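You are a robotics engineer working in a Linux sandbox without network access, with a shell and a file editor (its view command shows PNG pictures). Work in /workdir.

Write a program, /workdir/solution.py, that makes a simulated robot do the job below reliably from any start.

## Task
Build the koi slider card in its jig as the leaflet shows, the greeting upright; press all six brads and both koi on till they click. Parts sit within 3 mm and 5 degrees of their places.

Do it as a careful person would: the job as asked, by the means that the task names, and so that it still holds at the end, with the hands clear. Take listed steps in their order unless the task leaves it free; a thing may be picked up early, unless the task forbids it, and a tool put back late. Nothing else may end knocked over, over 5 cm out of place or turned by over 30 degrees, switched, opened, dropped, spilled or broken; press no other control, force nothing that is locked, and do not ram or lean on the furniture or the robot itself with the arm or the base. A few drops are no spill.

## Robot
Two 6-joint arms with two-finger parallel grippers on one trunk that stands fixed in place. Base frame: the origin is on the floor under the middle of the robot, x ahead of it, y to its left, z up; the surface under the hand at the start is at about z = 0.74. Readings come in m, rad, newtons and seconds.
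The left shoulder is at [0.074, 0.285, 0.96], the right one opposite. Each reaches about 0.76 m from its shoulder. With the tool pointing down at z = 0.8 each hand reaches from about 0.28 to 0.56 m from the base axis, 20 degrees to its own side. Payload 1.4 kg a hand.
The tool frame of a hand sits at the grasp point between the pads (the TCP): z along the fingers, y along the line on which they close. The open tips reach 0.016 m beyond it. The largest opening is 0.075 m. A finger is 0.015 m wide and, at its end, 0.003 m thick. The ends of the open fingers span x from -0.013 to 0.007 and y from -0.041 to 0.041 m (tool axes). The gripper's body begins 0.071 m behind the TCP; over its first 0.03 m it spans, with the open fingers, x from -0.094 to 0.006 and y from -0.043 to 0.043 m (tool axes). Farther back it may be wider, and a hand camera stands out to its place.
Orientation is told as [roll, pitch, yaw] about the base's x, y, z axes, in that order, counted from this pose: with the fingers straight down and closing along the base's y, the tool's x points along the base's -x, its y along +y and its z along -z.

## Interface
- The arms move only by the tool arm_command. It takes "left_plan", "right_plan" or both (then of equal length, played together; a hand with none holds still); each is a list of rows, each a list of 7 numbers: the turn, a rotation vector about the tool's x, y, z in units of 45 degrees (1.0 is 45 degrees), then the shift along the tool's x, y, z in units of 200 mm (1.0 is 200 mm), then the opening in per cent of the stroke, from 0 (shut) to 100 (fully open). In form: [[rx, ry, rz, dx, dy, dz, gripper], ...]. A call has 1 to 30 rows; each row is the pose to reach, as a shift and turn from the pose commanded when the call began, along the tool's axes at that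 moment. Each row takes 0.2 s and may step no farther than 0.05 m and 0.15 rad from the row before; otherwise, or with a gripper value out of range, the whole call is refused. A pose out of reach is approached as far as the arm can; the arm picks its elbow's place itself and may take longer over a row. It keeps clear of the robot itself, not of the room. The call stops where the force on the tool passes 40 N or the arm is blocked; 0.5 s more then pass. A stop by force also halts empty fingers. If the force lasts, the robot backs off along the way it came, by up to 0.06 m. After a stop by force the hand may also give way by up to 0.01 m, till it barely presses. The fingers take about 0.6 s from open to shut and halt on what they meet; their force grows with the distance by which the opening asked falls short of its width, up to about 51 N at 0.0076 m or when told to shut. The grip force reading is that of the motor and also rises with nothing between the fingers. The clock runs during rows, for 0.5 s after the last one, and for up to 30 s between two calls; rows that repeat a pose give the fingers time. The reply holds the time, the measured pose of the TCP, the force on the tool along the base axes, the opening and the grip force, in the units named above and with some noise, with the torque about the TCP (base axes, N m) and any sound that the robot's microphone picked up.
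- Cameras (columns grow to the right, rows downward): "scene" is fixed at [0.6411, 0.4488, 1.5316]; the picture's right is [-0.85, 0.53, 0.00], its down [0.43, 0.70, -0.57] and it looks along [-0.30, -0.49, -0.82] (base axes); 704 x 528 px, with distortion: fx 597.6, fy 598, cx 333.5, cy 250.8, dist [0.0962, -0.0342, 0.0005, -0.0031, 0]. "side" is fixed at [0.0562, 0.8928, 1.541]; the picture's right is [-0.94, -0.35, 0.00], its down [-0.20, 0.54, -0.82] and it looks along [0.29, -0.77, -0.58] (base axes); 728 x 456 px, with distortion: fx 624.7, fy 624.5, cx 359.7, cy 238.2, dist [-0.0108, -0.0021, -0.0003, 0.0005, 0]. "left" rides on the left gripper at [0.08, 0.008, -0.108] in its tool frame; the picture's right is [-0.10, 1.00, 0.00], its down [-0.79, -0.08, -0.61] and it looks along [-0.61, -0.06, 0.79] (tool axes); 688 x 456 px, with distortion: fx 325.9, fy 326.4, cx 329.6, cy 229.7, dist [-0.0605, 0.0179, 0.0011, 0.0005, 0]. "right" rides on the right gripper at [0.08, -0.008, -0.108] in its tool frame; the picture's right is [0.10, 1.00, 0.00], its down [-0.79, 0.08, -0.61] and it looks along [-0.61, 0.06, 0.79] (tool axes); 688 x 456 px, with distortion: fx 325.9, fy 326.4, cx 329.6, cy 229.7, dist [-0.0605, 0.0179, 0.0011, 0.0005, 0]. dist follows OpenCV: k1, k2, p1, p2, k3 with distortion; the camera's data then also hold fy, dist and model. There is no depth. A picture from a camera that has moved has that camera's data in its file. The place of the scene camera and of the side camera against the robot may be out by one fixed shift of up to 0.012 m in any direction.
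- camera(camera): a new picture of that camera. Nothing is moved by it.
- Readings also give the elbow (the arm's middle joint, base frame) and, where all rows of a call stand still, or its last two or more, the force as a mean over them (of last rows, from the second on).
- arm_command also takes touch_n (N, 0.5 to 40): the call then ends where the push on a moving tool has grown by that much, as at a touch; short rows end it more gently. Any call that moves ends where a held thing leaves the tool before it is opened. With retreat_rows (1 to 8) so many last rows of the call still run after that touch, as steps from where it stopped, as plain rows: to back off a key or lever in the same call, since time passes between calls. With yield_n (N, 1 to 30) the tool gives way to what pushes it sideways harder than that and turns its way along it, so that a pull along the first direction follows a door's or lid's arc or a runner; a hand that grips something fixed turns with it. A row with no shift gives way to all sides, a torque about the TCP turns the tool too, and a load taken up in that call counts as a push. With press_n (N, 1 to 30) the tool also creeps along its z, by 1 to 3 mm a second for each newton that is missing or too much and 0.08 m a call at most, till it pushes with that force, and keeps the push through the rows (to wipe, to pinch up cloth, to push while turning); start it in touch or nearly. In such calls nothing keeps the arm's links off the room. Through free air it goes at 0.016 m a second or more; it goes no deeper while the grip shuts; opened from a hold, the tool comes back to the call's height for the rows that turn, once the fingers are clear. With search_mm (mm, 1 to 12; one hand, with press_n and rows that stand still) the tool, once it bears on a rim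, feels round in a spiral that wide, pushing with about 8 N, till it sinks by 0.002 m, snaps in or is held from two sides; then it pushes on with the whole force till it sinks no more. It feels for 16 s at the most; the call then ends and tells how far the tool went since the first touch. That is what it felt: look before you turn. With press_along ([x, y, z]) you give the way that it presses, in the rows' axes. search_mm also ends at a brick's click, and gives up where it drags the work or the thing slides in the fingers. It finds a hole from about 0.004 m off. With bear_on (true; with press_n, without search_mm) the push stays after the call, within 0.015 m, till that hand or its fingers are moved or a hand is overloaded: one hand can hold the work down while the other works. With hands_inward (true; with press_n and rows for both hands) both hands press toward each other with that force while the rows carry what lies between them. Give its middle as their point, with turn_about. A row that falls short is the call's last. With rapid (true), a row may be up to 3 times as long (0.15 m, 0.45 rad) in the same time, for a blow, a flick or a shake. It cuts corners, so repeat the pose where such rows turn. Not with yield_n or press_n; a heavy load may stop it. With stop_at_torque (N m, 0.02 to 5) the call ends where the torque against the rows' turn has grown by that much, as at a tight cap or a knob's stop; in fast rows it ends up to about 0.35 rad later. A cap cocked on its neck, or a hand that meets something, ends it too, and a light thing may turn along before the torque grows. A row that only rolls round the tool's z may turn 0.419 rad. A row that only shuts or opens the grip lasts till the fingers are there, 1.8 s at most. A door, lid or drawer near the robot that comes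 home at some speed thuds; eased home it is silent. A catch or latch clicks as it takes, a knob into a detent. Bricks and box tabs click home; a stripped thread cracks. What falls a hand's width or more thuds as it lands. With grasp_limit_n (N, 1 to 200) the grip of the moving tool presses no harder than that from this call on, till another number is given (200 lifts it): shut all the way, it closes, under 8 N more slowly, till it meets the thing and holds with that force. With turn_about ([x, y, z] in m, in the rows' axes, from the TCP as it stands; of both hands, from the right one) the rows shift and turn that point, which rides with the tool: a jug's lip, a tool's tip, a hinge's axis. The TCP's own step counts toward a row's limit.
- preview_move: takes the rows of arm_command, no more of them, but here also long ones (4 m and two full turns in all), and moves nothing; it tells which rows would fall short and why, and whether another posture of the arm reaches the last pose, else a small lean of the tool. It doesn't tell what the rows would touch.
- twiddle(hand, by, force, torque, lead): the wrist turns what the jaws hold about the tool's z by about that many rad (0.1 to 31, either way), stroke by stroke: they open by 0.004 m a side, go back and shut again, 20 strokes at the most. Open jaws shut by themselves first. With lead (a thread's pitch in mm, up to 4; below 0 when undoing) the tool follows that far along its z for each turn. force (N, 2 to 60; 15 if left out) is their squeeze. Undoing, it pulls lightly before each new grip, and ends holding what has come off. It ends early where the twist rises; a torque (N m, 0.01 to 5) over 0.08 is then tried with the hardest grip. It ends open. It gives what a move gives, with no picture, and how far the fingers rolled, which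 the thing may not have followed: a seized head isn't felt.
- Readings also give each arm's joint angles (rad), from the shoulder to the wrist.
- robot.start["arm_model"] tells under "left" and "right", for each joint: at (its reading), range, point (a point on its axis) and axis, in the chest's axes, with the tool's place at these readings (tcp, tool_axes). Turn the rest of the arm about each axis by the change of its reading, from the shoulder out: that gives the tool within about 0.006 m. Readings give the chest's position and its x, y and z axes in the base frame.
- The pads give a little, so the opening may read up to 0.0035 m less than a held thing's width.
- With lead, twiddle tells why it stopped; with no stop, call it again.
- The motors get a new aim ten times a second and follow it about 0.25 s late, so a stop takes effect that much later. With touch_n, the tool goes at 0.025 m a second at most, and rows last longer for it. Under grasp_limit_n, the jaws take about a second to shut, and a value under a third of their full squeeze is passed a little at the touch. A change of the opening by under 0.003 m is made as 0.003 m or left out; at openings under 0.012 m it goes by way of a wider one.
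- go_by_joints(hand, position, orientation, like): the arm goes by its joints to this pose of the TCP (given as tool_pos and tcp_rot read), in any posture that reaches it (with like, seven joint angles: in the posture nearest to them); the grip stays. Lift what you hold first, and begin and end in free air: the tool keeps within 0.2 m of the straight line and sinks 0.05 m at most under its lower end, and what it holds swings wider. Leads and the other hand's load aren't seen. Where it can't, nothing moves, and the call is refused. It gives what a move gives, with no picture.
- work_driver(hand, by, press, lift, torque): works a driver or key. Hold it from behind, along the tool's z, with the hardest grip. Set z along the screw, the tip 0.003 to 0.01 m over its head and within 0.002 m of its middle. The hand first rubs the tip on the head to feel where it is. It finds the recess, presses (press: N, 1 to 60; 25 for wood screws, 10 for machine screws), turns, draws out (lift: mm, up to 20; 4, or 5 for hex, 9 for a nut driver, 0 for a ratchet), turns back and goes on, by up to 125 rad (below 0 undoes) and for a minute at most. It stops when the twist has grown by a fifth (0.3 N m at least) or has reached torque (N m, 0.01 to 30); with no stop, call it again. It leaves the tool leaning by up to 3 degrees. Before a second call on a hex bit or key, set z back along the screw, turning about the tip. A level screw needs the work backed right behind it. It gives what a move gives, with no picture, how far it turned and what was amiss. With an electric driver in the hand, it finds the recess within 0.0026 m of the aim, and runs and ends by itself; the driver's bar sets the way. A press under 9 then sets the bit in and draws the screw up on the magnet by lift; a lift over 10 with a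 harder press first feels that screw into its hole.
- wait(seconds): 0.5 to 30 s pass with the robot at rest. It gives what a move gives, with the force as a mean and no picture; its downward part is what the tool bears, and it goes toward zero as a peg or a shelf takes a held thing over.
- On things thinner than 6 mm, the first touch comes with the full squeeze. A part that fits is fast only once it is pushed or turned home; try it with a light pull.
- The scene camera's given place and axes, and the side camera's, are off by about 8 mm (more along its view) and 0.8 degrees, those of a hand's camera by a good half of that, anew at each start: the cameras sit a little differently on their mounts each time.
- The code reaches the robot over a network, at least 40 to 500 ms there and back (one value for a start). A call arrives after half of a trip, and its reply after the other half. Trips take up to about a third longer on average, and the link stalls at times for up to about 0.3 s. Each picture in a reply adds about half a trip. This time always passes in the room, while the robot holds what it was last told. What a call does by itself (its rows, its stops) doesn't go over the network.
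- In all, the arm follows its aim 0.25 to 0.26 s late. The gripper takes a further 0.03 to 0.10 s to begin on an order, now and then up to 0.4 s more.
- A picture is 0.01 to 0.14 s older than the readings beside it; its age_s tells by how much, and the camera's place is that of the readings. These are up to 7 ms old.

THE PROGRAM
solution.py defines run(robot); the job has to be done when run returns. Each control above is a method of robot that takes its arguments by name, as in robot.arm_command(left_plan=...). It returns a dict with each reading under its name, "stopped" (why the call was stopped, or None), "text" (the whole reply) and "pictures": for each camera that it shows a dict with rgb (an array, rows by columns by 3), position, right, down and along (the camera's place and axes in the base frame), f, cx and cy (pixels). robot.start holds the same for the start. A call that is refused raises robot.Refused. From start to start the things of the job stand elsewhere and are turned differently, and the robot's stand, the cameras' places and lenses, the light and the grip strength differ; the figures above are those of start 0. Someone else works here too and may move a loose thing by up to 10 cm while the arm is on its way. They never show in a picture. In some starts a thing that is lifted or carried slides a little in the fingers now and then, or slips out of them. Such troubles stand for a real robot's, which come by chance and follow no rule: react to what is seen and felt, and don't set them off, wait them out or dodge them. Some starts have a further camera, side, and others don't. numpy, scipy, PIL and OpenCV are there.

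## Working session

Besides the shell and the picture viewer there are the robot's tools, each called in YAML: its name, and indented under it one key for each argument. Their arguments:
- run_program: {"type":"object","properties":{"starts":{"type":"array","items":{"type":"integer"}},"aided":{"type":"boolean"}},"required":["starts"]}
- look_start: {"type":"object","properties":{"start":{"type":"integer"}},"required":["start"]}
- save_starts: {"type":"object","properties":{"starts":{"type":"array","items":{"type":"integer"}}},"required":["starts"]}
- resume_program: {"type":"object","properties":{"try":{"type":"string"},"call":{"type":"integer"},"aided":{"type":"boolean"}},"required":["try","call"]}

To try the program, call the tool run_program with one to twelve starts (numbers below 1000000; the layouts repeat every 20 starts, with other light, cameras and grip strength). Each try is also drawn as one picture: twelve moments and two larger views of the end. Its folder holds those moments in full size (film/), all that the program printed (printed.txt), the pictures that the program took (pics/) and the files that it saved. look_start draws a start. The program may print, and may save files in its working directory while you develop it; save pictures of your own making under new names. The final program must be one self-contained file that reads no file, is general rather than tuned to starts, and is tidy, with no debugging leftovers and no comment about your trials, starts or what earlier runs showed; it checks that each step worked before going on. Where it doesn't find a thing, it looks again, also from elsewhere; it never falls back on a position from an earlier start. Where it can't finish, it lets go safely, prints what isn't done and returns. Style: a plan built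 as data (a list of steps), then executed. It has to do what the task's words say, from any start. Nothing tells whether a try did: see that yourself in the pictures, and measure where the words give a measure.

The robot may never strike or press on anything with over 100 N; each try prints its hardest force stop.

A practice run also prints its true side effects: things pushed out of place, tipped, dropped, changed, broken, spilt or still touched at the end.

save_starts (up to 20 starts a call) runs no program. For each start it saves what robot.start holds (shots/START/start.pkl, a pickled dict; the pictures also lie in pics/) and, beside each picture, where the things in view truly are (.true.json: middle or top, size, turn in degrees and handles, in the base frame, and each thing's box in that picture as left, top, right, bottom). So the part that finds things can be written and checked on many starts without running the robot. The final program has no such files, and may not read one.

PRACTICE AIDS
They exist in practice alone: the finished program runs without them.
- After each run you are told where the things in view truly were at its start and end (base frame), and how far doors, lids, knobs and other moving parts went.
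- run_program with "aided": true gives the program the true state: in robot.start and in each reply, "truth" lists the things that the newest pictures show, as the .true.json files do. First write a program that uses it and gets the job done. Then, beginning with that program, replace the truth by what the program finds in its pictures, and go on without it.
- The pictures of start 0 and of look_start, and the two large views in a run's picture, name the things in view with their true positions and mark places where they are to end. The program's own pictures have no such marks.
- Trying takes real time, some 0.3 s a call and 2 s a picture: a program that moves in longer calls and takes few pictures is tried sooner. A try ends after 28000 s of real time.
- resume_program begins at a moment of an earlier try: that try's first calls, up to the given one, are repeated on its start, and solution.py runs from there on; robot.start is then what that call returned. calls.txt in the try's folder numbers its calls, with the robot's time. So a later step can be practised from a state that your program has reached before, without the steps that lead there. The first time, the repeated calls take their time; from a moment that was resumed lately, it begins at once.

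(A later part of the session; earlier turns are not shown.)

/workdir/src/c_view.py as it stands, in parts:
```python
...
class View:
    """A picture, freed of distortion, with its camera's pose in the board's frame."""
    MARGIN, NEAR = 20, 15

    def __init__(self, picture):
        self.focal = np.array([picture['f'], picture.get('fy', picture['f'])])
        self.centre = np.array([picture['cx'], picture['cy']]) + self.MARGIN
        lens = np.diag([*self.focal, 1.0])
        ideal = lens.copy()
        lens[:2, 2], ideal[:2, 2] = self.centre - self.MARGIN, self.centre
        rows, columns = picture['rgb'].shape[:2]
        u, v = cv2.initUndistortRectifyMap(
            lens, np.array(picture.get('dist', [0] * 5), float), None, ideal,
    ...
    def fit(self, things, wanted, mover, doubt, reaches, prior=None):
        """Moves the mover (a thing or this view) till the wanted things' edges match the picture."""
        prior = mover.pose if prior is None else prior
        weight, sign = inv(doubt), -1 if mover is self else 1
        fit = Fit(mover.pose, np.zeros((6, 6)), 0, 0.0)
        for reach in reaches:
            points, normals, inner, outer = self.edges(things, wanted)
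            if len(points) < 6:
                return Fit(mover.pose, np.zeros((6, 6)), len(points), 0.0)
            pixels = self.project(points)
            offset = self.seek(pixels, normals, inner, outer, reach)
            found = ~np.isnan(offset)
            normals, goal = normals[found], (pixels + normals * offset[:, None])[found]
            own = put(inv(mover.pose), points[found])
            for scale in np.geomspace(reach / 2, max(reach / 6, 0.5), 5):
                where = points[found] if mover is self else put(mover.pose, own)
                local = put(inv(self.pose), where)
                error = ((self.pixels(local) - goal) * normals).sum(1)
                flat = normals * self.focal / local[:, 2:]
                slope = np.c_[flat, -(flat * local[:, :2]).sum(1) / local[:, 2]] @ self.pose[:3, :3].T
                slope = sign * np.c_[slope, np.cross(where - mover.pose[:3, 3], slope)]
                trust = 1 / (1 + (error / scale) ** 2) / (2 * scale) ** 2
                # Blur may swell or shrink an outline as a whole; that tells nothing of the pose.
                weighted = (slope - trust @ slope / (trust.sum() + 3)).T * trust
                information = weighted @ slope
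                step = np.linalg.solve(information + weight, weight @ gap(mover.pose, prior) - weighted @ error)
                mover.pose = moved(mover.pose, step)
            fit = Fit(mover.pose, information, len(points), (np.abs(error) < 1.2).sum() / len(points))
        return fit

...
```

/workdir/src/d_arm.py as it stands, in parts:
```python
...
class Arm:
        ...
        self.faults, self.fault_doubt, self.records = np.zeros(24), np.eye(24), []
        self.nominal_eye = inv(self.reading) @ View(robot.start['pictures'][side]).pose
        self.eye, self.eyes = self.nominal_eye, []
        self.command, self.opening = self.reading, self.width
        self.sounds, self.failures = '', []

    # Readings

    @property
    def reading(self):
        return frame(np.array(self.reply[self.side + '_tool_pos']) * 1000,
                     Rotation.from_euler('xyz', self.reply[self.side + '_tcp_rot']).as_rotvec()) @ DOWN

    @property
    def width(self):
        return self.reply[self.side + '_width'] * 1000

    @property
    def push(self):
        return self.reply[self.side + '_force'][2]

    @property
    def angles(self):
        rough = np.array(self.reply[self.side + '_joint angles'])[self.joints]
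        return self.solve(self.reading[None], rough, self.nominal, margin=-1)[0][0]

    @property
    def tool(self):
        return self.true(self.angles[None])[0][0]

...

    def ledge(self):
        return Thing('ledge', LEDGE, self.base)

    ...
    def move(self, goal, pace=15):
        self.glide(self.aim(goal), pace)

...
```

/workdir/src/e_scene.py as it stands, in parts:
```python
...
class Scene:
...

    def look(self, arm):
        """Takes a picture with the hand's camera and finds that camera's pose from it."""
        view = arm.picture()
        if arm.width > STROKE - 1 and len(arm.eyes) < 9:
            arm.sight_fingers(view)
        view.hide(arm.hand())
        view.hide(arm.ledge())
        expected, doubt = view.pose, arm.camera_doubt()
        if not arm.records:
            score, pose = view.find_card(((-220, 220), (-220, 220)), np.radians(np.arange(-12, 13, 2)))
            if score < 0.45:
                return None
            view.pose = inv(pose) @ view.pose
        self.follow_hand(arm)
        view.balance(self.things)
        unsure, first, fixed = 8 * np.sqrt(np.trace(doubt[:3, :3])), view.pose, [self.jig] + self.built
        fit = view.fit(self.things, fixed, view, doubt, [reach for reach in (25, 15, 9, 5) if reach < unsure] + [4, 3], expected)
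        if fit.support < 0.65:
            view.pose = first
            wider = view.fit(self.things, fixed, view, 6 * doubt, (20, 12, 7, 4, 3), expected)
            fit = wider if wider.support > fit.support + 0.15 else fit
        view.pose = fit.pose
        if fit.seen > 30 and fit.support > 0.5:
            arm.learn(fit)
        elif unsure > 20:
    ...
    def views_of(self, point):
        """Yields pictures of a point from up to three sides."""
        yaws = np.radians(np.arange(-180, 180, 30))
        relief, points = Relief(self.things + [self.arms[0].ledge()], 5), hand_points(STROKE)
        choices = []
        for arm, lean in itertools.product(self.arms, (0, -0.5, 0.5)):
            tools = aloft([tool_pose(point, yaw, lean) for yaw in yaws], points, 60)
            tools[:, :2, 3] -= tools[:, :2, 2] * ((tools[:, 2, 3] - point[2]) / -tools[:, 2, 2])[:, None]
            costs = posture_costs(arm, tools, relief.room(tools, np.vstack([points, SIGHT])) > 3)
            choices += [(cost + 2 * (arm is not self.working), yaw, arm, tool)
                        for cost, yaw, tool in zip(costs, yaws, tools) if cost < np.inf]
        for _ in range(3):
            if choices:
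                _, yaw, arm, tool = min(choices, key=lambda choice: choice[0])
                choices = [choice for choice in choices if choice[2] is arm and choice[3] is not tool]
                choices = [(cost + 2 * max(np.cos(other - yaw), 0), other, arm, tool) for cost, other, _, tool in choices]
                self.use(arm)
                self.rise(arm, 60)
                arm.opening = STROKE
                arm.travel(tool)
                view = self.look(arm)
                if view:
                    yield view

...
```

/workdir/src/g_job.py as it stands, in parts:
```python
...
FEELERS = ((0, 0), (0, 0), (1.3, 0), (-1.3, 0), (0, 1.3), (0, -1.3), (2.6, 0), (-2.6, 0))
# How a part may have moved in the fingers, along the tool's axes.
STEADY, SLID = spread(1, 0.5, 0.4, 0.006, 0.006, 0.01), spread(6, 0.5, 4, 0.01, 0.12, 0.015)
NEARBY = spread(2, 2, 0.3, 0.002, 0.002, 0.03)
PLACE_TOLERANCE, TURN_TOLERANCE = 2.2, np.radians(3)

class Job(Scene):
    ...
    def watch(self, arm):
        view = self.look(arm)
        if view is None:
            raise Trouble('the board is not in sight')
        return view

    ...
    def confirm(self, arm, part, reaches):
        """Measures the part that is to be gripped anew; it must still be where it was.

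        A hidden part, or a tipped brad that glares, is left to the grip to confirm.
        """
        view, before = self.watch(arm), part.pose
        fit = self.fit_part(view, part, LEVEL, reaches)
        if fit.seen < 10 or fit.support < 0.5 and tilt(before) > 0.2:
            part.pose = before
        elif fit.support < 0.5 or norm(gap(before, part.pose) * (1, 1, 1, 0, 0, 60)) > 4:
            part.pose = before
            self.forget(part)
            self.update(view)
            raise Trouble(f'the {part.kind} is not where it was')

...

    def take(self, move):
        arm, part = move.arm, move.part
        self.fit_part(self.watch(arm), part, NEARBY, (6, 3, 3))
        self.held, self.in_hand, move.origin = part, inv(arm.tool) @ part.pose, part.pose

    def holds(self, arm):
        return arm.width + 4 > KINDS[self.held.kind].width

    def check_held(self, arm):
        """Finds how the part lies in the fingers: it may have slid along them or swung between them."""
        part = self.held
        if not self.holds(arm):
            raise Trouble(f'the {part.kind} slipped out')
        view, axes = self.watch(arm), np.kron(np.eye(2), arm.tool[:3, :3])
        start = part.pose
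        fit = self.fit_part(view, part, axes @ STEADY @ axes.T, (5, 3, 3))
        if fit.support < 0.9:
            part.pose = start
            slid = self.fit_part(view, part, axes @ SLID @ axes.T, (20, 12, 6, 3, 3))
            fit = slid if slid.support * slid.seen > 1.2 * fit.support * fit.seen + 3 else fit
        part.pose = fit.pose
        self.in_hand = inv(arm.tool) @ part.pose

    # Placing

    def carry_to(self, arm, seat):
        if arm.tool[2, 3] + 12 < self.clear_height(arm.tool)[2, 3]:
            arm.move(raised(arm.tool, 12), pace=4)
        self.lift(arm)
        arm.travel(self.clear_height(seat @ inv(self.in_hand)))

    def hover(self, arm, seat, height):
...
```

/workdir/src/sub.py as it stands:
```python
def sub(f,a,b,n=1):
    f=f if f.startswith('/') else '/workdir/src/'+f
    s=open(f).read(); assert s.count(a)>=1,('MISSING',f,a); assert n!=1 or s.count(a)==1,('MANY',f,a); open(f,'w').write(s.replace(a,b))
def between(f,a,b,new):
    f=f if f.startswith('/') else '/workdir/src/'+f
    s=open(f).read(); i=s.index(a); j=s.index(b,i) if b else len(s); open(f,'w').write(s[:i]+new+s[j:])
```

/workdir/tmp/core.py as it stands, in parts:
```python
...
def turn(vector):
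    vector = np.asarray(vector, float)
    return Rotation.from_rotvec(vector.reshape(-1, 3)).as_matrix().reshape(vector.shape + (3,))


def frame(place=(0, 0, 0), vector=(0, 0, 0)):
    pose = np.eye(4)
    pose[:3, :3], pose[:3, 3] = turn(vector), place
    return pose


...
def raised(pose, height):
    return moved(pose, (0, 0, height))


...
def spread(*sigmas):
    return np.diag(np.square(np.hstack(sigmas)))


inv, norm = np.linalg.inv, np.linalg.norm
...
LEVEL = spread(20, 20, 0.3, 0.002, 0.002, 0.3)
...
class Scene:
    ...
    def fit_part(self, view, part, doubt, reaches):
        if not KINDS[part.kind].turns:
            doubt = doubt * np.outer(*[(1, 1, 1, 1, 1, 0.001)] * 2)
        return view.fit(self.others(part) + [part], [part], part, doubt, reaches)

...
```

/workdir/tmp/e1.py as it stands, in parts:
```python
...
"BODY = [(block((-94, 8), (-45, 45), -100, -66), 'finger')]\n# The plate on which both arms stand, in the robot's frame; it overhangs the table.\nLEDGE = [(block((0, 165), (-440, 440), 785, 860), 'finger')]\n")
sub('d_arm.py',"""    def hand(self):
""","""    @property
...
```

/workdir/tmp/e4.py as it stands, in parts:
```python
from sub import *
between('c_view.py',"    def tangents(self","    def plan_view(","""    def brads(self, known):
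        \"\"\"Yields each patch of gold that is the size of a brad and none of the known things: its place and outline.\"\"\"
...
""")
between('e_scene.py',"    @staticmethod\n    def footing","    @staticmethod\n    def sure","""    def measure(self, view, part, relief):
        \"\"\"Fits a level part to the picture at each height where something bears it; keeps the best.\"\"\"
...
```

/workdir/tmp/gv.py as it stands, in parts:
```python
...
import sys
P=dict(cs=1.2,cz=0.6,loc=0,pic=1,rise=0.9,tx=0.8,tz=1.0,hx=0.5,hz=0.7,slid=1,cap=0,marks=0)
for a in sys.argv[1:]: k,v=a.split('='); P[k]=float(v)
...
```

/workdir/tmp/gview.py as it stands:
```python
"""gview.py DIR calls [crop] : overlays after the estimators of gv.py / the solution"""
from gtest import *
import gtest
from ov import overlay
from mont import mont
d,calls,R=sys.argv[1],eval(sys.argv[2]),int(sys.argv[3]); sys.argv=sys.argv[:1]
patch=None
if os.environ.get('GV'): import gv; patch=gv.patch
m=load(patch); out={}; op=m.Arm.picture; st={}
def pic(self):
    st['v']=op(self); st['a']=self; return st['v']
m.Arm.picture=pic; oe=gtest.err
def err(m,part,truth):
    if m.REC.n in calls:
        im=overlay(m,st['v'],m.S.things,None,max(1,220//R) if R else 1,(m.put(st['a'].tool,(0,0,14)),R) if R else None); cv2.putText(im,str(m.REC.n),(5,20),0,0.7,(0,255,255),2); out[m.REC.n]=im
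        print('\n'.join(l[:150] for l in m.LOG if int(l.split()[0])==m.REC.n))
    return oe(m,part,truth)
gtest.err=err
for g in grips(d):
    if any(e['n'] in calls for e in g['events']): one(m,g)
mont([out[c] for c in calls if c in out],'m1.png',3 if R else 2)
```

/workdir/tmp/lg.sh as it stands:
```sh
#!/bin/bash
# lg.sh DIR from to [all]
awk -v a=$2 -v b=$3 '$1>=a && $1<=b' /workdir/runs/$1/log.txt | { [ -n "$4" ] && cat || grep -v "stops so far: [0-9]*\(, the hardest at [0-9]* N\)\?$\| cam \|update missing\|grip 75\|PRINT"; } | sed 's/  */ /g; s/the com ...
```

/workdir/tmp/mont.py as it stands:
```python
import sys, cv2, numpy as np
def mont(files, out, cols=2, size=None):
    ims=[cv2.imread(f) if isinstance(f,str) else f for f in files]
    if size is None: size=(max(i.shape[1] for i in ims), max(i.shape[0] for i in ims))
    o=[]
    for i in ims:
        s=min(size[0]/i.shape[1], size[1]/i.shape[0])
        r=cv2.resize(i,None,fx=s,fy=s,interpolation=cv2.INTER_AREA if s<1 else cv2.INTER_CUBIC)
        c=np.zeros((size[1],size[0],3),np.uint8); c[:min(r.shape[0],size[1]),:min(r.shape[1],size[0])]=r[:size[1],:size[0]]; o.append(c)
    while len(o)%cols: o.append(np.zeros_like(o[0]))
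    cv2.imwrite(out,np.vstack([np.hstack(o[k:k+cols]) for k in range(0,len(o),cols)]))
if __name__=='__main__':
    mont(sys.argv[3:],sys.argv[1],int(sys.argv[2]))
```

```bash
cd /workdir/tmp; GV=1 python3 gview.py 029_start0 '[351,355]' 0; cp m1.png m2.png;  GV=1 python3 gview.py 029_start11 '[482,487]' 0; python3 -c "
import cv2,numpy as np
cv2.imwrite('m1.png',np.vstack([cv2.imread('m2.png'),cv2.imread('m1.png')]))"
```

```text
351 cam right seen 383 sup 0.67 model err [-1.3 -0.7 -0.5 -1.3 4.6 -0.4] local err [-1.3 -0.7 -0.5]
351   fit lily pad seen 127 sup 0.86 [-160 -189.8 10 0 0 0] moved [0.1 0.6 0 -0.2 0.1 0] TRUE-est [0 -0.2 0] y-90 t0
355 cam right seen 328 sup 0.57 model err [-2 -0.8 0.6 -0.6 0 0.2] local err [-1.5 -0.3 0.7]
355   fit lily pad seen 127 sup 0.89 [-161.8 -189.7 9.6 0 0 0] moved [-1.8 0.1 -0.4 -0.1 0 0] TRUE-est [1.8 -0.3 0.4] y-90 t0
482 cam left seen 459 sup 0.81 model err [-1.7 1.5 1.2 -1.7 -1.9 -1.1] local err [-1.7 1.5 1.2]
482   fit brad seen 62 sup 0.92 [-174.9 86 -0.4 0 0 0] moved [-1.8 0.1 -0.4 0 0 0] TRUE-est [1.9 0 0.2] y139 t0
487 cam left seen 397 sup 0.78 model err [-2.2 0.6 1.1 -2.2 -2.3 -2.7] local err [-1.6 0.2 0.6]
487   fit brad seen 61 sup 0.92 [-175.9 86 -0.8 0 0 0] moved [-1 0 -0.3 0 0 0] TRUE-est [2.9 0 0.5] y139 t0
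```

View /workdir/tmp/m1.png

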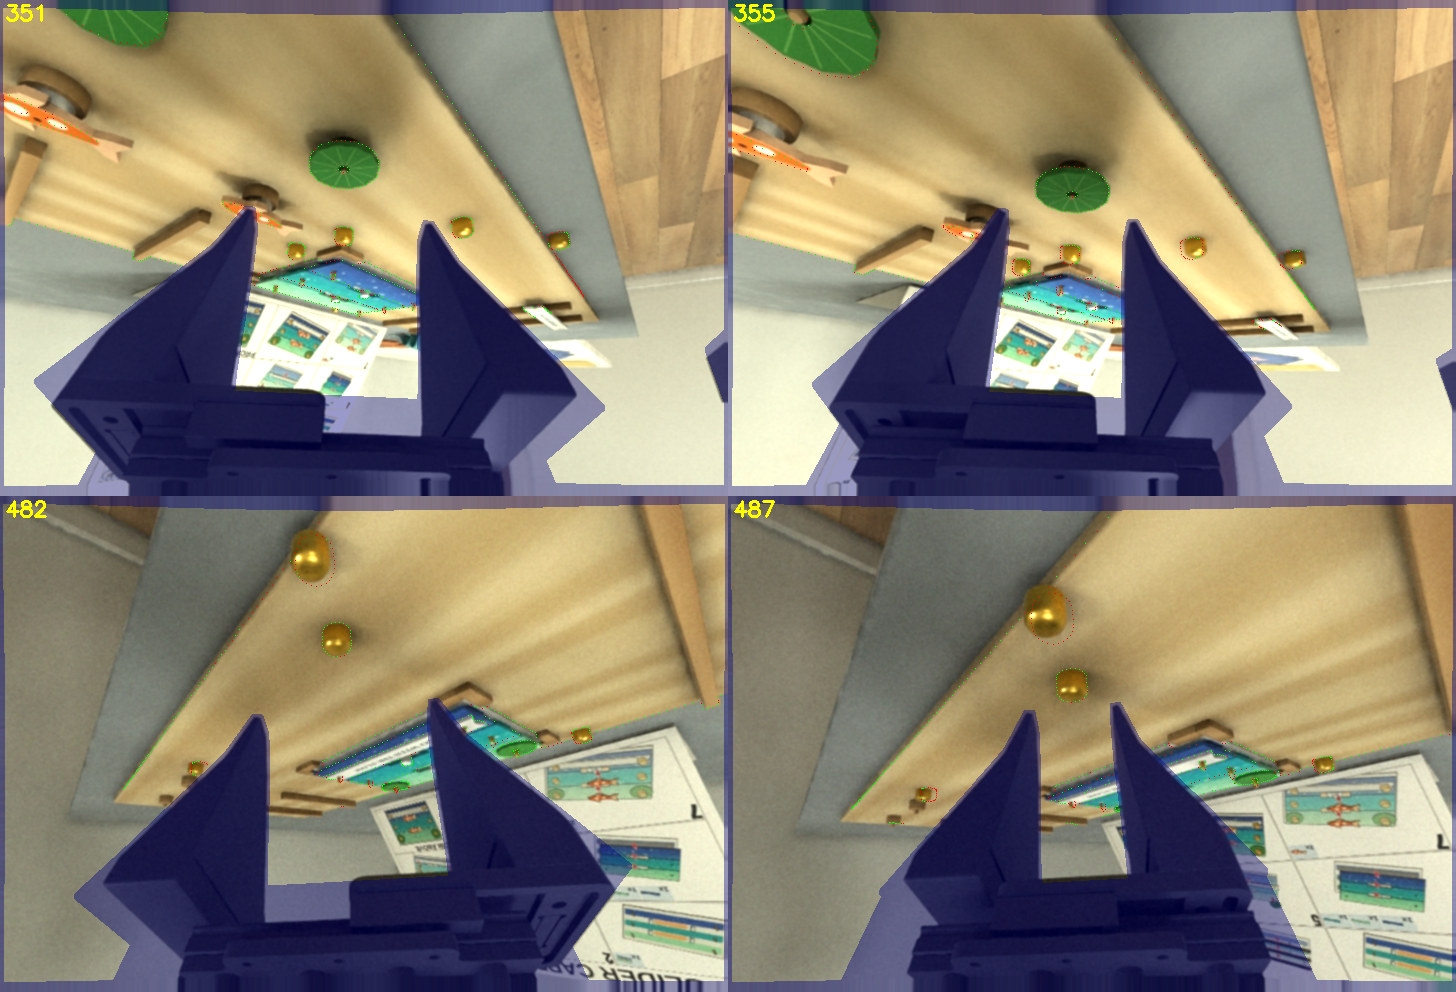

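```bash
cd /workdir/src; PYTHONPATH=. python3 - <<'E'
from sub import *
sub('c_view.py',"                trust = 1 / (1 + (error / scale) ** 2) / (2 * scale) ** 2\n","                trust = 1 / (1 + (error / scale) ** 2) / (2 * scale) ** 2 / (1 + len(error) / self.INDEPENDENT)\n")
sub('c_view.py',"    MARGIN, NEAR = 20, 15\n","    MARGIN, NEAR = 20, 15\n    INDEPENDENT = 60             # neighbouring edge points err alike: no more than so many count\n")
sub('e_scene.py','''    def look(self, arm):
        """Takes a picture with the hand's camera and finds that camera's pose from it."""
''','''    def look(self, arm, landmarks=()):
        """Takes a picture with the hand's camera and finds that camera's pose from what is fixed and the landmarks."""
''')
sub('e_scene.py',"view.pose, [self.jig] + self.built\n","view.pose, [self.jig, *self.built, *landmarks]\n")
sub('g_job.py',"        view = self.look(arm)\n        if view is None:","        view = self.look(arm, [part for part in self.loose if part is not self.held and (part.seen or part.outlines)])\n        if view is None:")
sub('../tmp/gv.py',"    m.P=P;","    m.View.INDEPENDENT=P['cap'] or 1e9\n    if not P['marks']:\n        m.Job.watch=lambda s,a:s.look(a)\n    m.P=P;")
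E
python3 build.py ../tmp/dev.py ../tmp/x_job.py; cd ../tmp;  export OMP_NUM_THREADS=1 OPENBLAS_NUM_THREADS=1; for a in "marks=1" "cap=60" "marks=1 cap=60" "marks=1 cap=25" "marks=1 cap=60 loc=1"; do python3 gv.py $a | cut -c1-100; done
```

```text
['marks=1']
strip   n  31 lateral rms 0.89 max 2.3 >1.5: 1  z mean 0.28 sd 1.48 max 7.2 tilt max 10.3
slider  n  16 lateral rms 0.65 max 1.1 >1.5: 0  z mean -0.04 sd 0.53 max 0.9 tilt max 0.4
band    n  21 lateral rms 0.76 max 1.3 >1.5: 0  z mean -0.26 sd 2.04 max 8.8 tilt max 4.4
pad     n  10 lateral rms 1.06 max 1.7 >1.5: 2  z mean 1.00 sd 0.46 max 2.0 tilt max 0.4
banner  n   4 lateral rms 0.63 max 0.9 >1.5: 0  z mean 0.87 sd 0.25 max 1.1 tilt max 0.6
brad    n  15 lateral rms 0.77 max 1.7 >1.5: 1  z mean 0.81 sd 1.00 max 3.4 tilt max 6.7
koi     n  20 lateral rms 1.49 max 3.6 >1.5: 7  z mean 0.28 sd 1.05 max 2.7 tilt max 2.3
['cap=60']
strip   n  31 lateral rms 0.92 max 1.7 >1.5: 2  z mean 0.22 sd 0.82 max 2.1 tilt max 1.3
slider  n  16 lateral rms 0.61 max 1.2 >1.5: 0  z mean -0.21 sd 0.66 max 1.4 tilt max 0.5
band    n  21 lateral rms 0.95 max 1.9 >1.5: 2  z mean -0.30 sd 2.08 max 9.3 tilt max 4.5
pad     n  10 lateral rms 1.08 max 1.7 >1.5: 2  z mean 0.86 sd 0.40 max 1.8 tilt max 0.5
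banner  n   4 lateral rms 0.51 max 0.9 >1.5: 0  z mean 0.58 sd 0.33 max 1.1 tilt max 0.5
brad    n  15 lateral rms 0.85 max 1.7 >1.5: 1  z mean 0.79 sd 0.98 max 3.4 tilt max 6.7
koi     n  20 lateral rms 1.39 max 2.7 >1.5: 7  z mean 0.23 sd 0.76 max 1.7 tilt max 2.5
['marks=1', 'cap=60']
strip   n  31 lateral rms 0.81 max 1.4 >1.5: 0  z mean 0.25 sd 0.76 max 1.8 tilt max 1.4
slider  n  16 lateral rms 0.57 max 1.2 >1.5: 0  z mean -0.14 sd 0.59 max 1.1 tilt max 0.5
band    n  21 lateral rms 0.95 max 1.8 >1.5: 2  z mean -0.31 sd 2.07 max 9.3 tilt max 4.4
pad     n  10 lateral rms 0.98 max 1.6 >1.5: 1  z mean 0.84 sd 0.37 max 1.7 tilt max 0.6
banner  n   4 lateral rms 0.60 max 1.1 >1.5: 0  z mean 0.63 sd 0.33 max 1.1 tilt max 0.5
brad    n  15 lateral rms 0.86 max 1.7 >1.5: 1  z mean 1.03 sd 1.04 max 3.5 tilt max 6.7
koi     n  20 lateral rms 1.34 max 2.6 >1.5: 7  z mean 0.14 sd 0.90 max 2.1 tilt max 2.4
['marks=1', 'cap=25']
strip   n  31 lateral rms 0.87 max 1.6 >1.5: 1  z mean 0.32 sd 0.75 max 1.9 tilt max 1.4
slider  n  16 lateral rms 0.54 max 1.0 >1.5: 0  z mean -0.16 sd 0.61 max 1.2 tilt max 0.5
band    n  21 lateral rms 0.96 max 1.9 >1.5: 2  z mean -0.34 sd 2.06 max 9.3 tilt max 4.4
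pad     n  10 lateral rms 0.98 max 1.7 >1.5: 1  z mean 0.76 sd 0.34 max 1.4 tilt max 0.7
banner  n   4 lateral rms 0.75 max 1.1 >1.5: 0  z mean 0.53 sd 0.26 max 1.0 tilt max 0.5
brad    n  15 lateral rms 0.85 max 1.6 >1.5: 1  z mean 0.83 sd 1.07 max 3.4 tilt max 6.7
koi     n  20 lateral rms 1.33 max 2.7 >1.5: 3  z mean 0.22 sd 0.73 max 1.6 tilt max 2.4
['marks=1', 'cap=60', 'loc=1']
strip   n  31 lateral rms 0.81 max 1.5 >1.5: 1  z mean 0.27 sd 0.79 max 2.0 tilt max 0.6
slider  n  16 lateral rms 0.57 max 1.2 >1.5: 0  z mean -0.08 sd 0.54 max 1.0 tilt max 0.4
band    n  21 lateral rms 1.03 max 2.0 >1.5: 3  z mean -0.31 sd 2.09 max 9.3 tilt max 4.4
pad     n  10 lateral rms 0.95 max 1.7 >1.5: 1  z mean 0.80 sd 0.40 max 1.6 tilt max 0.6
banner  n   4 lateral rms 0.56 max 1.0 >1.5: 0  z mean 0.66 sd 0.26 max 1.1 tilt max 0.5
brad    n  15 lateral rms 0.82 max 1.6 >1.5: 1  z mean 0.94 sd 1.05 max 3.3 tilt max 6.7
koi     n  20 lateral rms 1.33 max 2.7 >1.5: 6  z mean 0.18 sd 0.78 max 1.8 tilt max 2.4
```

```bash
cd /workdir/tmp; sed -i 's/loc=0,pic=1/loc=1,pic=1/; s/cap=0,marks=0/cap=50,marks=1/' gv.py; export OMP_NUM_THREADS=1 OPENBLAS_NUM_THREADS=1; V=1.5 python3 gv.py | grep -E "ray" | cut -c1-170; GV=1 python3 gview.py 029_start5 '[833,843,1064,1074,1191,1197]' 100 | grep -v cam
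```

```text
   8_start11 mint band ray 83 c234[0.2 0.3 0.2] c238[0.2 0.4 0.1] g244[-0.2 0.5 0.6] h248[-1 2.1 0.3] h252[-0.7 2 -0.7]
   9_start0 brad ray 51 c682[0.6 0.4 -0.1] c685[0.8 0 0] g691[0.2 0.2 0.1] h695[-0.8 -0.7 0.5] h697[-1.4 -0.7 0.6]
   9_start11 teal band ray 78 c303[-0.4 -0.4 -0.1] c306[-0.5 -0.3 -0.2] g314[-0.5 0.2 0.5] h318[-1 0.2 -9.2] h323[-0.8 1.6 -9.3]
   9_start11 blue band ray 59 c339[-1 0.6 0.2] c344[-1 0.6 0.4] g351[-0.7 0.2 1.1] h355[0.5 2.2 0.2] h361[0.2 1.7 1.3]
   9_start11 brad ray 7 c640[1.1 -0.6 -0.2] c644[0.6 -0.7 -0.2] g656[1.1 -1.1 1.1] h661[-0.9 0.2 2.7] h664[-0.8 0.4 2.6]
   9_start11 koi ray 29 c926[0.4 1 -0.1] c931[0.4 0.9 -0.2] g937[0.8 0.6 0.3] h941[-0.3 -0.2 0.7] h944[-0.3 1.5 1.1]
   9_start4 lily pad ray 64 c355[0.1 0.4 0] c359[0.1 0.4 0] g365[-0.6 0.9 0.9] h369[-1.3 -0.3 1.3] h374[-1.7 -0.2 1.2]
   9_start4 koi ray 81 c1562[-0.2 -0.7 -0.5] c1565[0.1 -0.7 -0.5] g1572[0.6 -0.7 0.2] h1576[-2 2.3 0] h1579[-1.2 2.6 -0.2]
   9_start5 strip ray 66 c46[0 0 0.5] c50[-0.2 -0.1 0.5] g56[-0.1 -0.3 -0.2] h60[-0.1 -0.4 0.2] h65[0.4 -1.5 0.6]
   9_start5 brad ray 22 c490[-0.4 -1.1 -0.2] c495[-0.6 -1.2 -0.2] g501[0.5 -0.9 -0.1] h505[-0.4 -0.1 3.2] h510[-0.2 -0.4 3.3]
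   9_start5 koi ray 54 c823[0.4 -0.6 0] c827[0.6 -0.3 0] g833[0.7 -0.5 -0.1] h837[0.5 -0.4 0.7] h843[-0.2 2.1 0.9]
   9_start5 koi ray 70 c1182[1 -1.6 -0.3] c1185[1 -1.5 -0.2] g1191[1.1 -0.4 0.4] h1195[0 -1.3 0.5] h1197[0.4 -1.9 0.7]
   9_start5 koi ray 50 c1332[0.8 -0.6 -0.6] c1335[0.7 -1.1 -0.6] g1343[0.7 -1.5 0.2] h1347[-0.4 -1.4 -0.1] h1349[0 -1.8 -0.2]
833   fit koi seen 102 sup 0.91 [-92.6 -190.4 9.1 -0.1 0 1.2] moved [-2 0.1 0.3 -0.6 -0.2 11.8] TRUE-est [0.7 -0.5 -0.1] y-89 t4
843   fit koi seen 103 sup 0.69 [22.2 3.2 22 1.8 0.1 0.3] moved [-0.1 -0.1 -0.2 0.5 -0.2 5.8] TRUE-est [-0.2 2.1 0.9] y-90 t4
843   fit koi seen 102 sup 0.74 [22.2 3.2 21.9 2.1 0 0.5] moved [0 -0.1 -0.3 5.7 -0.3 9.4] TRUE-est [-0.2 2 1] y-90 t4
1064   fit koi seen 81 sup 0.84 [-91.7 -185.2 8.8 -0.1 0 3.5] moved [-1.3 0.2 -0.6 -0.2 -0.2 24.4] TRUE-est [-0.1 0.3 0.2] y-87 t3
1074   fit koi seen 137 sup 0.74 [23.5 3.5 25.9 0.3 0.4 0] moved [0 0.1 -0.2 -1 -0.4 -2.2] TRUE-est [0.5 -0.4 1] y-91 t2
1074   fit koi seen 90 sup 0.47 [23.6 3.4 25.5 -1.4 0.4 -0.1] moved [0 0 -0.6 -31.6 0.5 -2.6] TRUE-est [0.4 -0.5 1.6] y-91 t2
1191   fit koi seen 81 sup 0.90 [-91.1 -289.5 8.6 -0.1 0 0.5] moved [-0.1 -0.1 -0.5 -0.5 -0.1 3.5] TRUE-est [1.1 -0.4 0.4] y-90 t0
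1197   fit koi seen 51 sup 0.51 [22.5 -4.1 26.4 -1.1 0.8 0.1] moved [0.1 0 -0.2 -0.2 0.1 -0.9] TRUE-est [0.4 -1.9 0.7] y-91 t1
1197   fit koi seen 60 sup 0.68 [22.3 -4.1 26.5 -3.7 0.8 0] moved [-0.1 0 -0.1 -45.5 -0.2 -2.1] TRUE-est [0.6 -2.1 0.7] y-91 t1
```

View /workdir/tmp/m1.png

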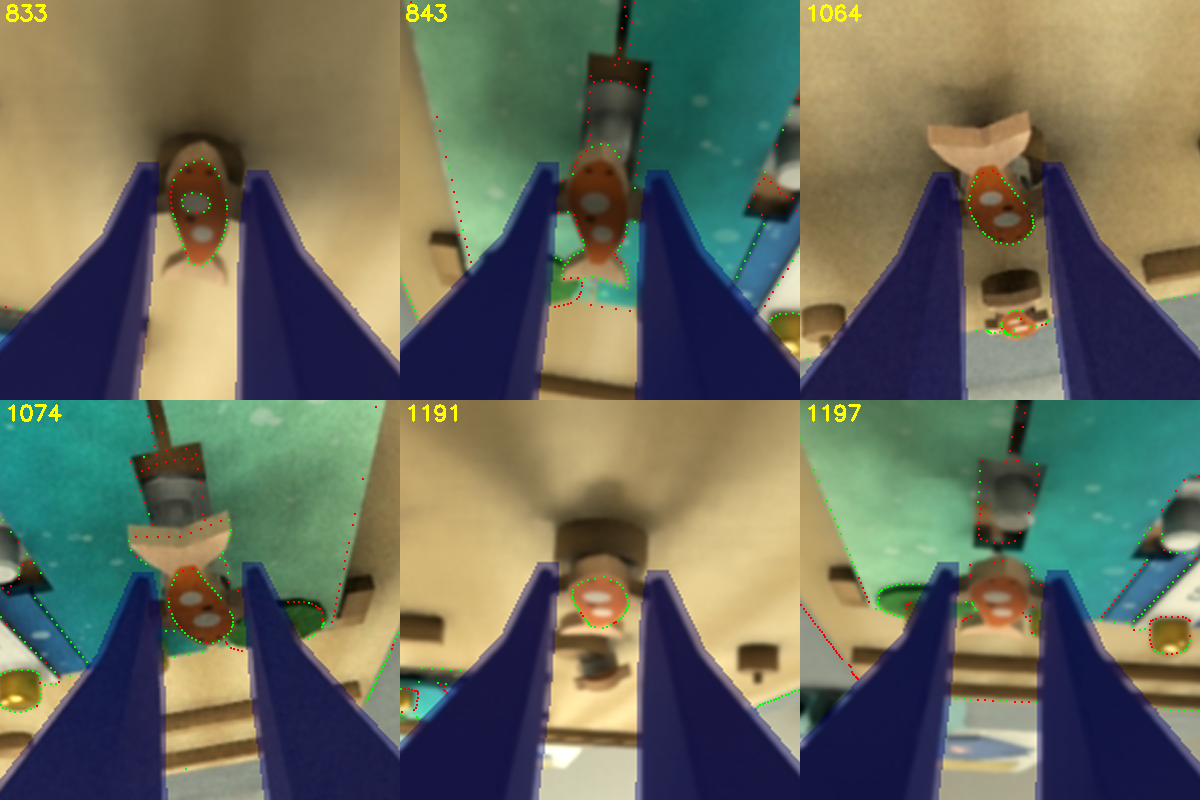

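```bash
cd /workdir/tmp; ./lg.sh 029_start1 274 292 | head -14; ./lg.sh 029_start11 300 335 | head -20; GV=1 python3 gview.py 029_start11 '[306,314,318,323]' 0 | grep -v cam
```

```text
275 fit mint band seen 101 sup 0.84 [45 -0.6 7.1 0 0 0] mv [1 -0.6 0.1 -0.6 0 -0.6] T [0 0.6 -0.1] y-90 t0
275 ##### step 6 teal band on the middle strip
275 === teal band left at [-89.8 245.2 10 0 0 0] final cost 0.97 grip [-89.8 273.4 25 0 0 -90] seat [0 0 7 0 0 0] release [0 28.2 22 0 0 -90] 1.1s
278 fit teal band seen 103 sup 0.90 [-90.5 246.1 10.1 -0.1 0 0.1] mv [-0.7 0.9 0.1 -1.1 0 1.6] T [0.5 -1.1 -0.1] y-90 t0
281 lower left -0.3 calls 3 miss [0.2 0 0.3 -0.6 -3.2 -3.6] lag 0.4 Fz -0.1
282 fit teal band seen 103 sup 0.89 [-90.5 245.9 10.2 -0.1 0 0.1] mv [0 -0.2 0.1 -0.9 0 1.2] T [0.5 -0.9 -0.2] y-90 t0
287 lower left -0.5 calls 5 miss [-0.3 -0.5 0.5 -0.8 1.8 -1.7] lag 1.3 Fz -0.4
288 grip 0 width 40.9 force 28.7
289 fit teal band seen 93 sup 0.89 [-90.4 245.1 10.2 -0.1 0 -0.1] mv [0.1 -0.9 0 0.2 0.1 -3.6] T [0.4 -0.1 0.8] y-90 t0
291 >> stopped in row 3 (left hand): the held thing left the tool; 
292 grip 26.0 width 26.0 force 0.0
300 fit mint band seen 85 sup 0.85 [43.7 0 7 0 0 0.2] mv [-0.3 0 0 0.1 0.1 3.7] T [0.3 -1 0] y-90 t0
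300 ##### step 6 teal band on the middle strip
300 === teal band right at [-89.7 245.5 10 0 0 0.1] final cost 2.01 grip [-89.6 208.3 24.8 0 -40 90.1] seat [0 0 7 0 0 0] release [0 -37.2 21.7 0 -40 
303 fit teal band seen 114 sup 0.93 [-91.8 245 9.7 0 0 0.1] mv [-2.1 -0.5 -0.3 -0.4 0 0.1] T [1.8 0 0.3] y-90 t0
305 lower left 0.0 calls 2 miss [-0.2 0 0 -3.3 0.1 1.4] lag -3.1 Fz 1.0
306 fit teal band seen 115 sup 0.92 [-91 246 9.7 0 0 0] mv [0.8 1 0 -0.5 0.2 -0.5] T [1 -1 0.3] y-90 t0
312 lower left -0.1 calls 6 miss [0.5 0 0.1 1.3 -2.2 -3.4] lag 1.8 Fz 0.2
313 grip 0 width 41.0 force 26.3
314 fit teal band seen 86 sup 0.86 [-91 245.8 10 -0.1 0 0] mv [0.1 -0.2 0.2 -1.2 0.3 -1.2] T [1 -0.8 1] y-90 t0
318 fit teal band seen 84 sup 0.04 [-0.5 1.6 40 -0.4 0.1 0.1] mv [0.3 0 0 -0.4 -1.9 4.1] T [-0.6 -0.6 -9] y-90 t12
318 fit teal band seen 80 sup 0.17 [-0.7 2.2 39.9 -5.2 0.7 -0.4] mv [0.1 0.6 0 -85.2 8.7 -4.1] T [-0.4 -1.4 -8.9] y-90 t12
322 lower left 0.3 calls 4 miss [-0.1 -0.9 -0.3 7.1 0.2 2.6] lag 1.1 Fz -0.7
323 fit teal band seen 79 sup 0.15 [0.1 0.8 28.8 -0.3 0.1 -0.2] mv [0.1 -0.3 -0.3 -0.1 2.6 -1.1] T [-0.1 0.2 -8.8] y-90 t7
323 fit teal band seen 76 sup 0.84 [0 -0.7 20.3 -6.3 0.8 -0.2] mv [-0.1 -1.8 -8.8 -103.7 15.2 -0.6] T [0 1.5 -0.3] y-90 t7
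331 lower left 0.4 calls 8 miss [0.3 -0.7 -0.4 48.5 -3.6 0.8] lag 4.2 Fz 1.0
332 grip 47.0 width 46.9 force 0.0
335 fit teal band seen 85 sup 0.91 [0.4 0.5 7.1 0 0 0.1] mv [0.4 0.5 0.1 0.7 0.1 1.6] T [0.6 -0.5 -0.1] y-90 t0
335 ##### step 7 blue band on the near strip
335 === blue band left at [61.2 244.6 10.1 0 0 -0.1] final cost 2.17 grip [59.6 277.1 23.7 6.4 -19.9 -92.3] seat [-44 0 7 0 0 0] release [-45.6 32.6 2
306   fit teal band seen 104 sup 0.91 [-89.5 245.3 10.2 0 0 0] moved [0.1 -0.1 0.2 -0.2 0 0.8] TRUE-est [-0.5 -0.3 -0.2] y-90 t0
314   fit teal band seen 85 sup 0.86 [-89.5 244.8 10.4 -0.1 0 0] moved [0 -0.5 -0.7 -1.3 0.2 -0.6] TRUE-est [-0.5 0.2 0.5] y-90 t0
318   fit teal band seen 83 sup 0.01 [0 0.8 40.2 -0.4 0.3 0.2] moved [0.3 0 0 -0.2 0 4.8] TRUE-est [-1 0.2 -9.2] y-90 t12
318   fit teal band seen 78 sup 0.14 [-0.3 0.8 41.1 -4.5 0.3 -0.3] moved [0 0.1 0.9 -72 0.7 -3.4] TRUE-est [-0.7 0 -10.1] y-90 t12
323   fit teal band seen 85 sup 0.08 [0.8 -0.4 29.3 4.4 -0.5 0.6] moved [0.2 0 0 0.1 -0.2 3.8] TRUE-est [-0.8 1.6 -9.3] y-90 t7
323   fit teal band seen 86 sup 0.08 [0.7 -0.4 29.9 4.9 -0.5 0.6] moved [0.1 0.1 0.6 8 -0.1 4.6] TRUE-est [-0.7 1.5 -9.9] y-90 t7
```

View /workdir/tmp/m1.png

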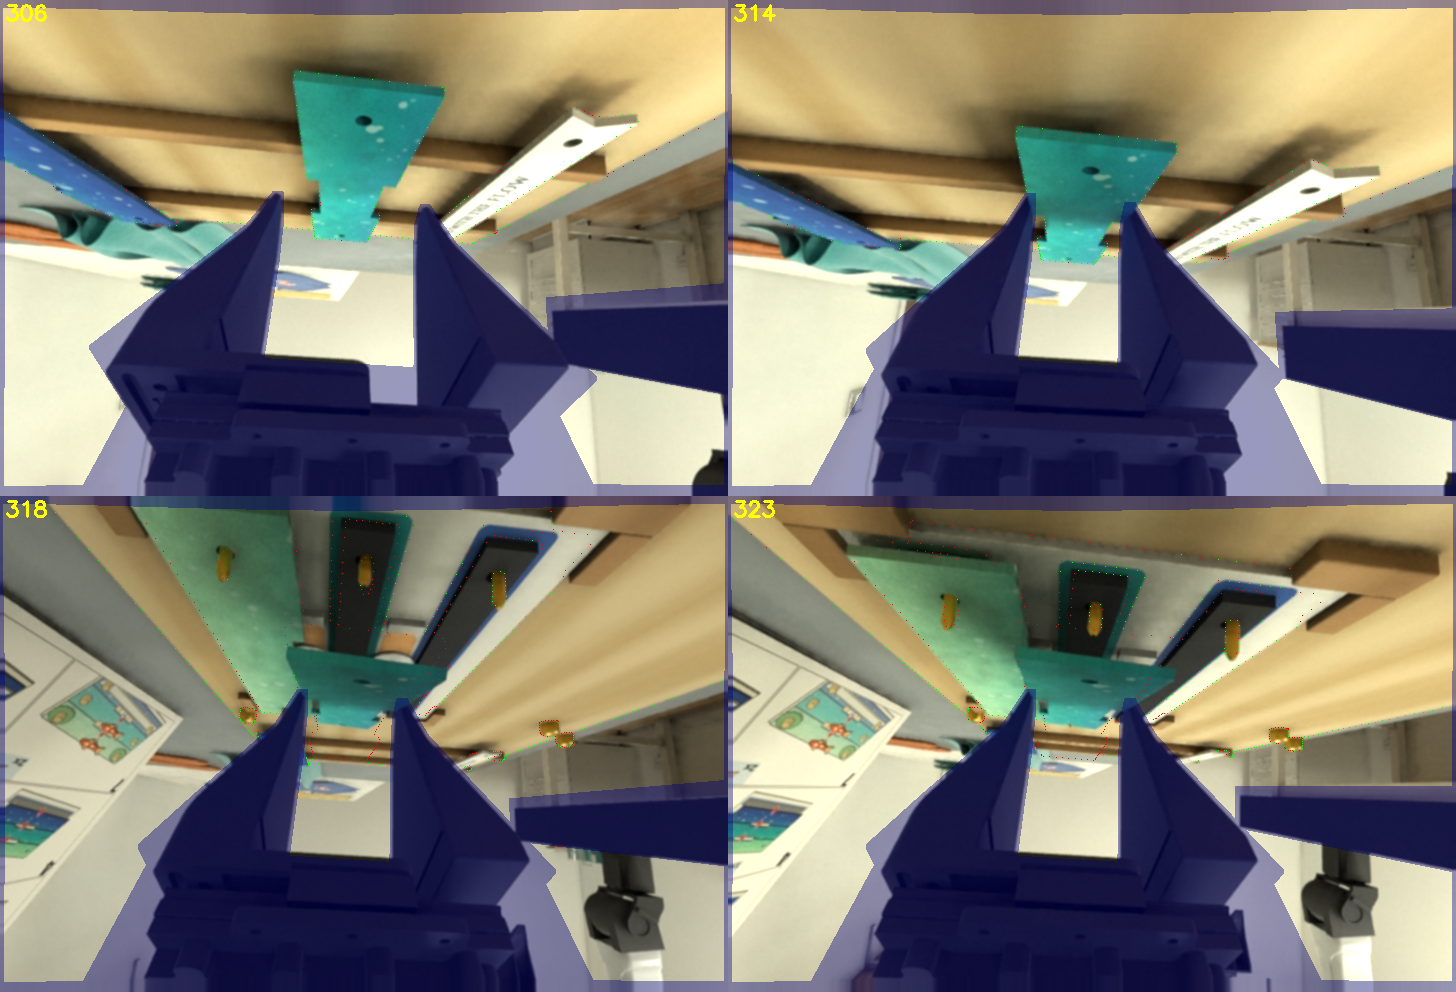

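```bash
cd /workdir/src; PYTHONPATH=. python3 - <<'E'
from sub import *
between('g_job.py',"# How a part may have moved in the fingers","PLACE_TOLERANCE","""# How a part may differ from what is known of it: at rest, once gripped, in the fingers, and after sliding in them.
# The last three count along the fingers' width, their closing line and the vertical.
RESTING = spread(1.2, 1.2, 0.6, 0.002, 0.002, 0.05)
GRIPPED = spread(0.8, 2, 1, 0.004, 0.004, 0.03)
STEADY = spread(0.5, 0.5, 0.7, 0.004, 0.004, 0.01)
SLID = spread(1.2, 0.5, 2.5, 0.004, 0.04, 0.015)
GRIP_RISE = 1.0              # the squeeze lifts a part by about so much
""")
sub('g_job.py',"        fit = self.fit_part(view, part, LEVEL, reaches)\n","        fit = self.fit_part(view, part, RESTING, reaches)\n")
between('g_job.py',"    def take(self, move):","    def holds(",'''    def take(self, move):
        arm, part = move.arm, move.part
        view, move.origin, part.pose = self.watch(arm), part.pose, raised(part.pose, GRIP_RISE)
        self.fit_part(view, part, arm.across(GRIPPED), (6, 3, 3))
        self.held, self.in_hand = part, inv(arm.tool) @ part.pose

''')
between('g_job.py',"        view, axes = self.watch(arm), np.kron","    # Placing",'''        view, pads = self.watch(arm), arm.tool @ frame((0, 0, 13))
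        start = part.pose
        fit = self.fit_part(view, part, arm.across(STEADY), (5, 3, 3))
        needed = max(0.6, fit.support + 0.3)
        for swing in np.radians((0, 5, -5, 10, -10, 15, -15, 20, -20)) if fit.support < 0.55 else ():
            part.pose = pads @ frame(vector=(0, swing, 0)) @ inv(pads) @ start
            slid = self.fit_part(view, part, arm.across(SLID), (14, 7, 3, 3))
            if slid.support > needed and slid.seen > 0.6 * fit.seen:
                fit, needed = slid, slid.support + 0.1
        part.pose = fit.pose
        self.in_hand = inv(arm.tool) @ part.pose

''')
sub('g_job.py',"NEARBY","RESTING",2)
sub('d_arm.py',"    def ledge(self):\n",'''    @property
    def heading(self):
        """The turn about the vertical that takes the board's y to the line on which the fingers close."""
        x, y = self.tool[:2, 1]
        return turn((0, 0, np.arctan2(-x, y)))

    def across(self, doubt):
        axes = np.kron(np.eye(2), self.heading)
        return axes @ doubt @ axes.T

    def ledge(self):
''')
sub('c_view.py',"INDEPENDENT = 60 ","INDEPENDENT = 50 ")
E
python3 build.py ../tmp/dev.py ../tmp/x_job.py; cd ../tmp;  export OMP_NUM_THREADS=1 OPENBLAS_NUM_THREADS=1; python3 gtest.py | cut -c1-170
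```

```text
   8_start11 mint band ray 83 c234[0.2 0.3 0.2] c238[0.2 0.4 0.1] g244[-0.2 0.5 0.6] h248[-1 2.1 0.3] h252[-0.7 2 -0.7]
   9_start0 brad 755 the brad is not where it was
   9_start0 brad 780 the brad is not where it was
   9_start0 brad 799 the brad is not where it was
   9_start0 brad 810 the brad is not where it was
   9_start0 brad 829 the brad is not where it was
   9_start11 teal band ray 75 c303[-0.4 -0.4 -0.1] c306[-0.5 -0.3 -0.2] g314[-0.5 0.2 0.5] h318[-0.4 1.2 -0.4] h323[0 1.8 -0.4]
   9_start11 blue band ray 59 c339[-1 0.6 0.2] c344[-1 0.6 0.4] g351[-0.7 0.2 1.1] h355[0.5 2.2 0.1] h361[0.2 1.8 1.3]
   9_start4 brad 701 the brad is not where it was
   9_start4 koi ray 81 c1562[-0.2 -0.7 -0.5] c1565[0.1 -0.7 -0.5] g1572[0.7 -0.7 0.3] h1576[-2 2.3 -0.1] h1579[-1.2 2.5 -0.2]
   9_start5 brad 480 the brad is not where it was
   9_start5 koi ray 54 c823[0.4 -0.6 0] c827[0.6 -0.3 0] g833[0.7 -0.4 -0.2] h837[0.5 -0.4 0.7] h843[-0.2 2.1 0.9]
   9_start5 koi 1168 the koi is not where it was
   9_start5 koi ray 70 c1182[1 -1.6 -0.3] c1185[1 -1.5 -0.2] g1191[1.1 -0.4 0.5] h1195[0 -1.3 0.6] h1197[0.4 -1.8 0.7]
   9_start9 slider 228 the slider is not where it was
strip   n  31 lateral rms 0.81 max 1.5 >1.5: 1  z mean 0.26 sd 0.83 max 1.9 tilt max 1.3
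slider  n  16 lateral rms 0.59 max 1.3 >1.5: 0  z mean -0.15 sd 0.55 max 1.1 tilt max 0.4
band    n  21 lateral rms 1.04 max 2.1 >1.5: 3  z mean 0.10 sd 0.55 max 1.3 tilt max 6.4
pad     n  10 lateral rms 0.96 max 1.7 >1.5: 1  z mean 0.78 sd 0.38 max 1.5 tilt max 0.6
banner  n   4 lateral rms 0.57 max 1.0 >1.5: 0  z mean 0.62 sd 0.25 max 1.0 tilt max 0.5
brad    n  15 lateral rms 0.79 max 1.5 >1.5: 1  z mean 0.80 sd 0.70 max 2.0 tilt max 20.2
koi     n  20 lateral rms 1.33 max 2.8 >1.5: 4  z mean 0.16 sd 0.79 max 1.7 tilt max 2.0
```

```bash
cd /workdir/tmp; ./lg.sh 029_start11 636 665 a | grep -v "stops so" | cut -c1-130; python3 gview.py 029_start11 '[640,644,656,664]' 0 | cut -c1-130
```

```text
636 cam left seen 167 sup 0.77 model err [-0.1 0 -0.1 -0.1 0.9 1.7] local err [-0.1 0 -0.1]
636 update missing []
638 cam left seen 225 sup 0.85 model err [1.4 -0.6 0 -0.7 -2.6 -2.9] local err [1.4 -0.6 0]
638 update missing []
638 === brad left at [-207.9 117 0 0 0 0] final cost 0.60 grip [-212.7 108.7 16.1 0 40 -120] seat [0 74 10 0 0 -150] release [0 83
640 cam left seen 149 sup 0.74 model err [0.3 0.4 -0.1 1.2 -0.4 2.7] local err [0.3 0.4 -0.1]
640 fit brad seen 59 sup 0.61 [-208.1 117.7 0 0 0 0] mv [-0.2 0.8 0 0 0 0] T [1.1 -0.7 -0.2] y67 t0
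643 lower left 0.2 calls 3 miss [0.7 -1.3 -0.2 -11.3 1.4 5.4] lag -5.0 Fz 1.1
644 cam left seen 125 sup 0.60 model err [-0.1 -1.2 -0.2 -1 0.7 -0.7] local err [-0.3 -1.5 -0.1]
644 fit brad seen 59 sup 0.71 [-207.5 117.6 0 0 0 0] mv [0.6 -0.1 0 0 0 0] T [0.5 -0.6 -0.2] y67 t0
654 lower left 1.3 calls 10 miss [-0.3 -0.4 -1.3 -4.2 8.9 2.8] lag 6.2 Fz 4.9
655 grip 0 width 12.9 force 28.5
656 cam left seen 90 sup 0.70 model err [0.6 -1.4 0.2 -1.5 -1.7 -1.7] local err [0.7 -0.4 0.4]
656 fit brad seen 18 sup 0.33 [-206.8 116.7 0 0 0 0] mv [0.7 -0.9 0 0 0 0] T [0.8 -0.7 1.8] y70 t1
661 cam left seen 369 sup 0.78 model err [-0.3 -1.1 -0.1 -1.5 1.7 -1.2] local err [-0.3 -1.1 -0.1]
661 fit brad seen 17 sup 0.82 [-6.2 76.9 29.7 -3 0.9 -150.4] mv [-0.1 0.4 -0.3 -0.2 -0.2 0] T [-0.8 0.4 2.1] y-77 t3
661 fit brad seen 21 sup 0.90 [-6.4 76.6 27.6 -2.3 0.5 -150.4] mv [-0.3 0.1 -2.4 -14.7 -0.5 0] T [-0.7 0.7 4.2] y-77 t3
663 lower left 0.2 calls 2 miss [0 -0.3 -0.2 -15.1 3.9 1.1] lag -7.2 Fz -1.6
664 cam left seen 345 sup 0.78 model err [-0.4 -1.1 -0.8 -1 0.6 -1] local err [-0.1 -0.2 -0.7]
664 fit brad seen 17 sup 0.76 [-0.2 74.7 28.2 -0.6 0.7 -150.1] mv [-0.2 0.3 -0.2 0 -0.1 0] T [-0.7 0.4 2.5] y-77 t1
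664 fit brad seen 17 sup 0.76 [-0.2 74.7 27.9 -1 0.9 -150.1] mv [-0.1 0.3 -0.5 7.8 -0.2 0] T [-0.8 0.5 2.9] y-77 t1
640 cam left seen 179 sup 0.68 model err [0.3 0.4 0 0.7 -0.7 1.3] local err [0.3 0.4 0]
640   fit brad seen 59 sup 0.68 [-208.1 117.6 0 0 0 0] moved [-0.1 0.6 0 0 0 0] TRUE-est [1.1 -0.6 -0.2] y67 t0
644 cam left seen 154 sup 0.67 model err [-0.2 -1.1 0 -1.4 1 -1.9] local err [-0.5 -1.3 0]
644   fit brad seen 59 sup 0.75 [-207.6 117.7 -0.1 0 0 0] moved [0.5 0.1 0 0 0 0] TRUE-est [0.6 -0.7 -0.2] y67 t0
656 cam left seen 94 sup 0.57 model err [0.4 -1 0.1 -1.6 -0.6 -2.8] local err [0.6 -0.2 0.1]
656   fit brad seen 18 sup 0.33 [-207.1 117.1 0.8 0 0 0] moved [0.5 -0.6 -0.2 0.1 -0.1 0] TRUE-est [1.1 -1.1 1] y70 t1
664 cam left seen 382 sup 0.66 model err [-0.4 -0.9 -0.4 -1.5 1.6 -0.6] local err [-0.2 -0.3 -0.3]
664   fit brad seen 17 sup 0.82 [-0.2 74.9 29.8 -0.6 0.5 -150] moved [-0.2 0.4 -0.1 -0.1 0 0] TRUE-est [-0.8 0.2 0.9] y-77 t1
```

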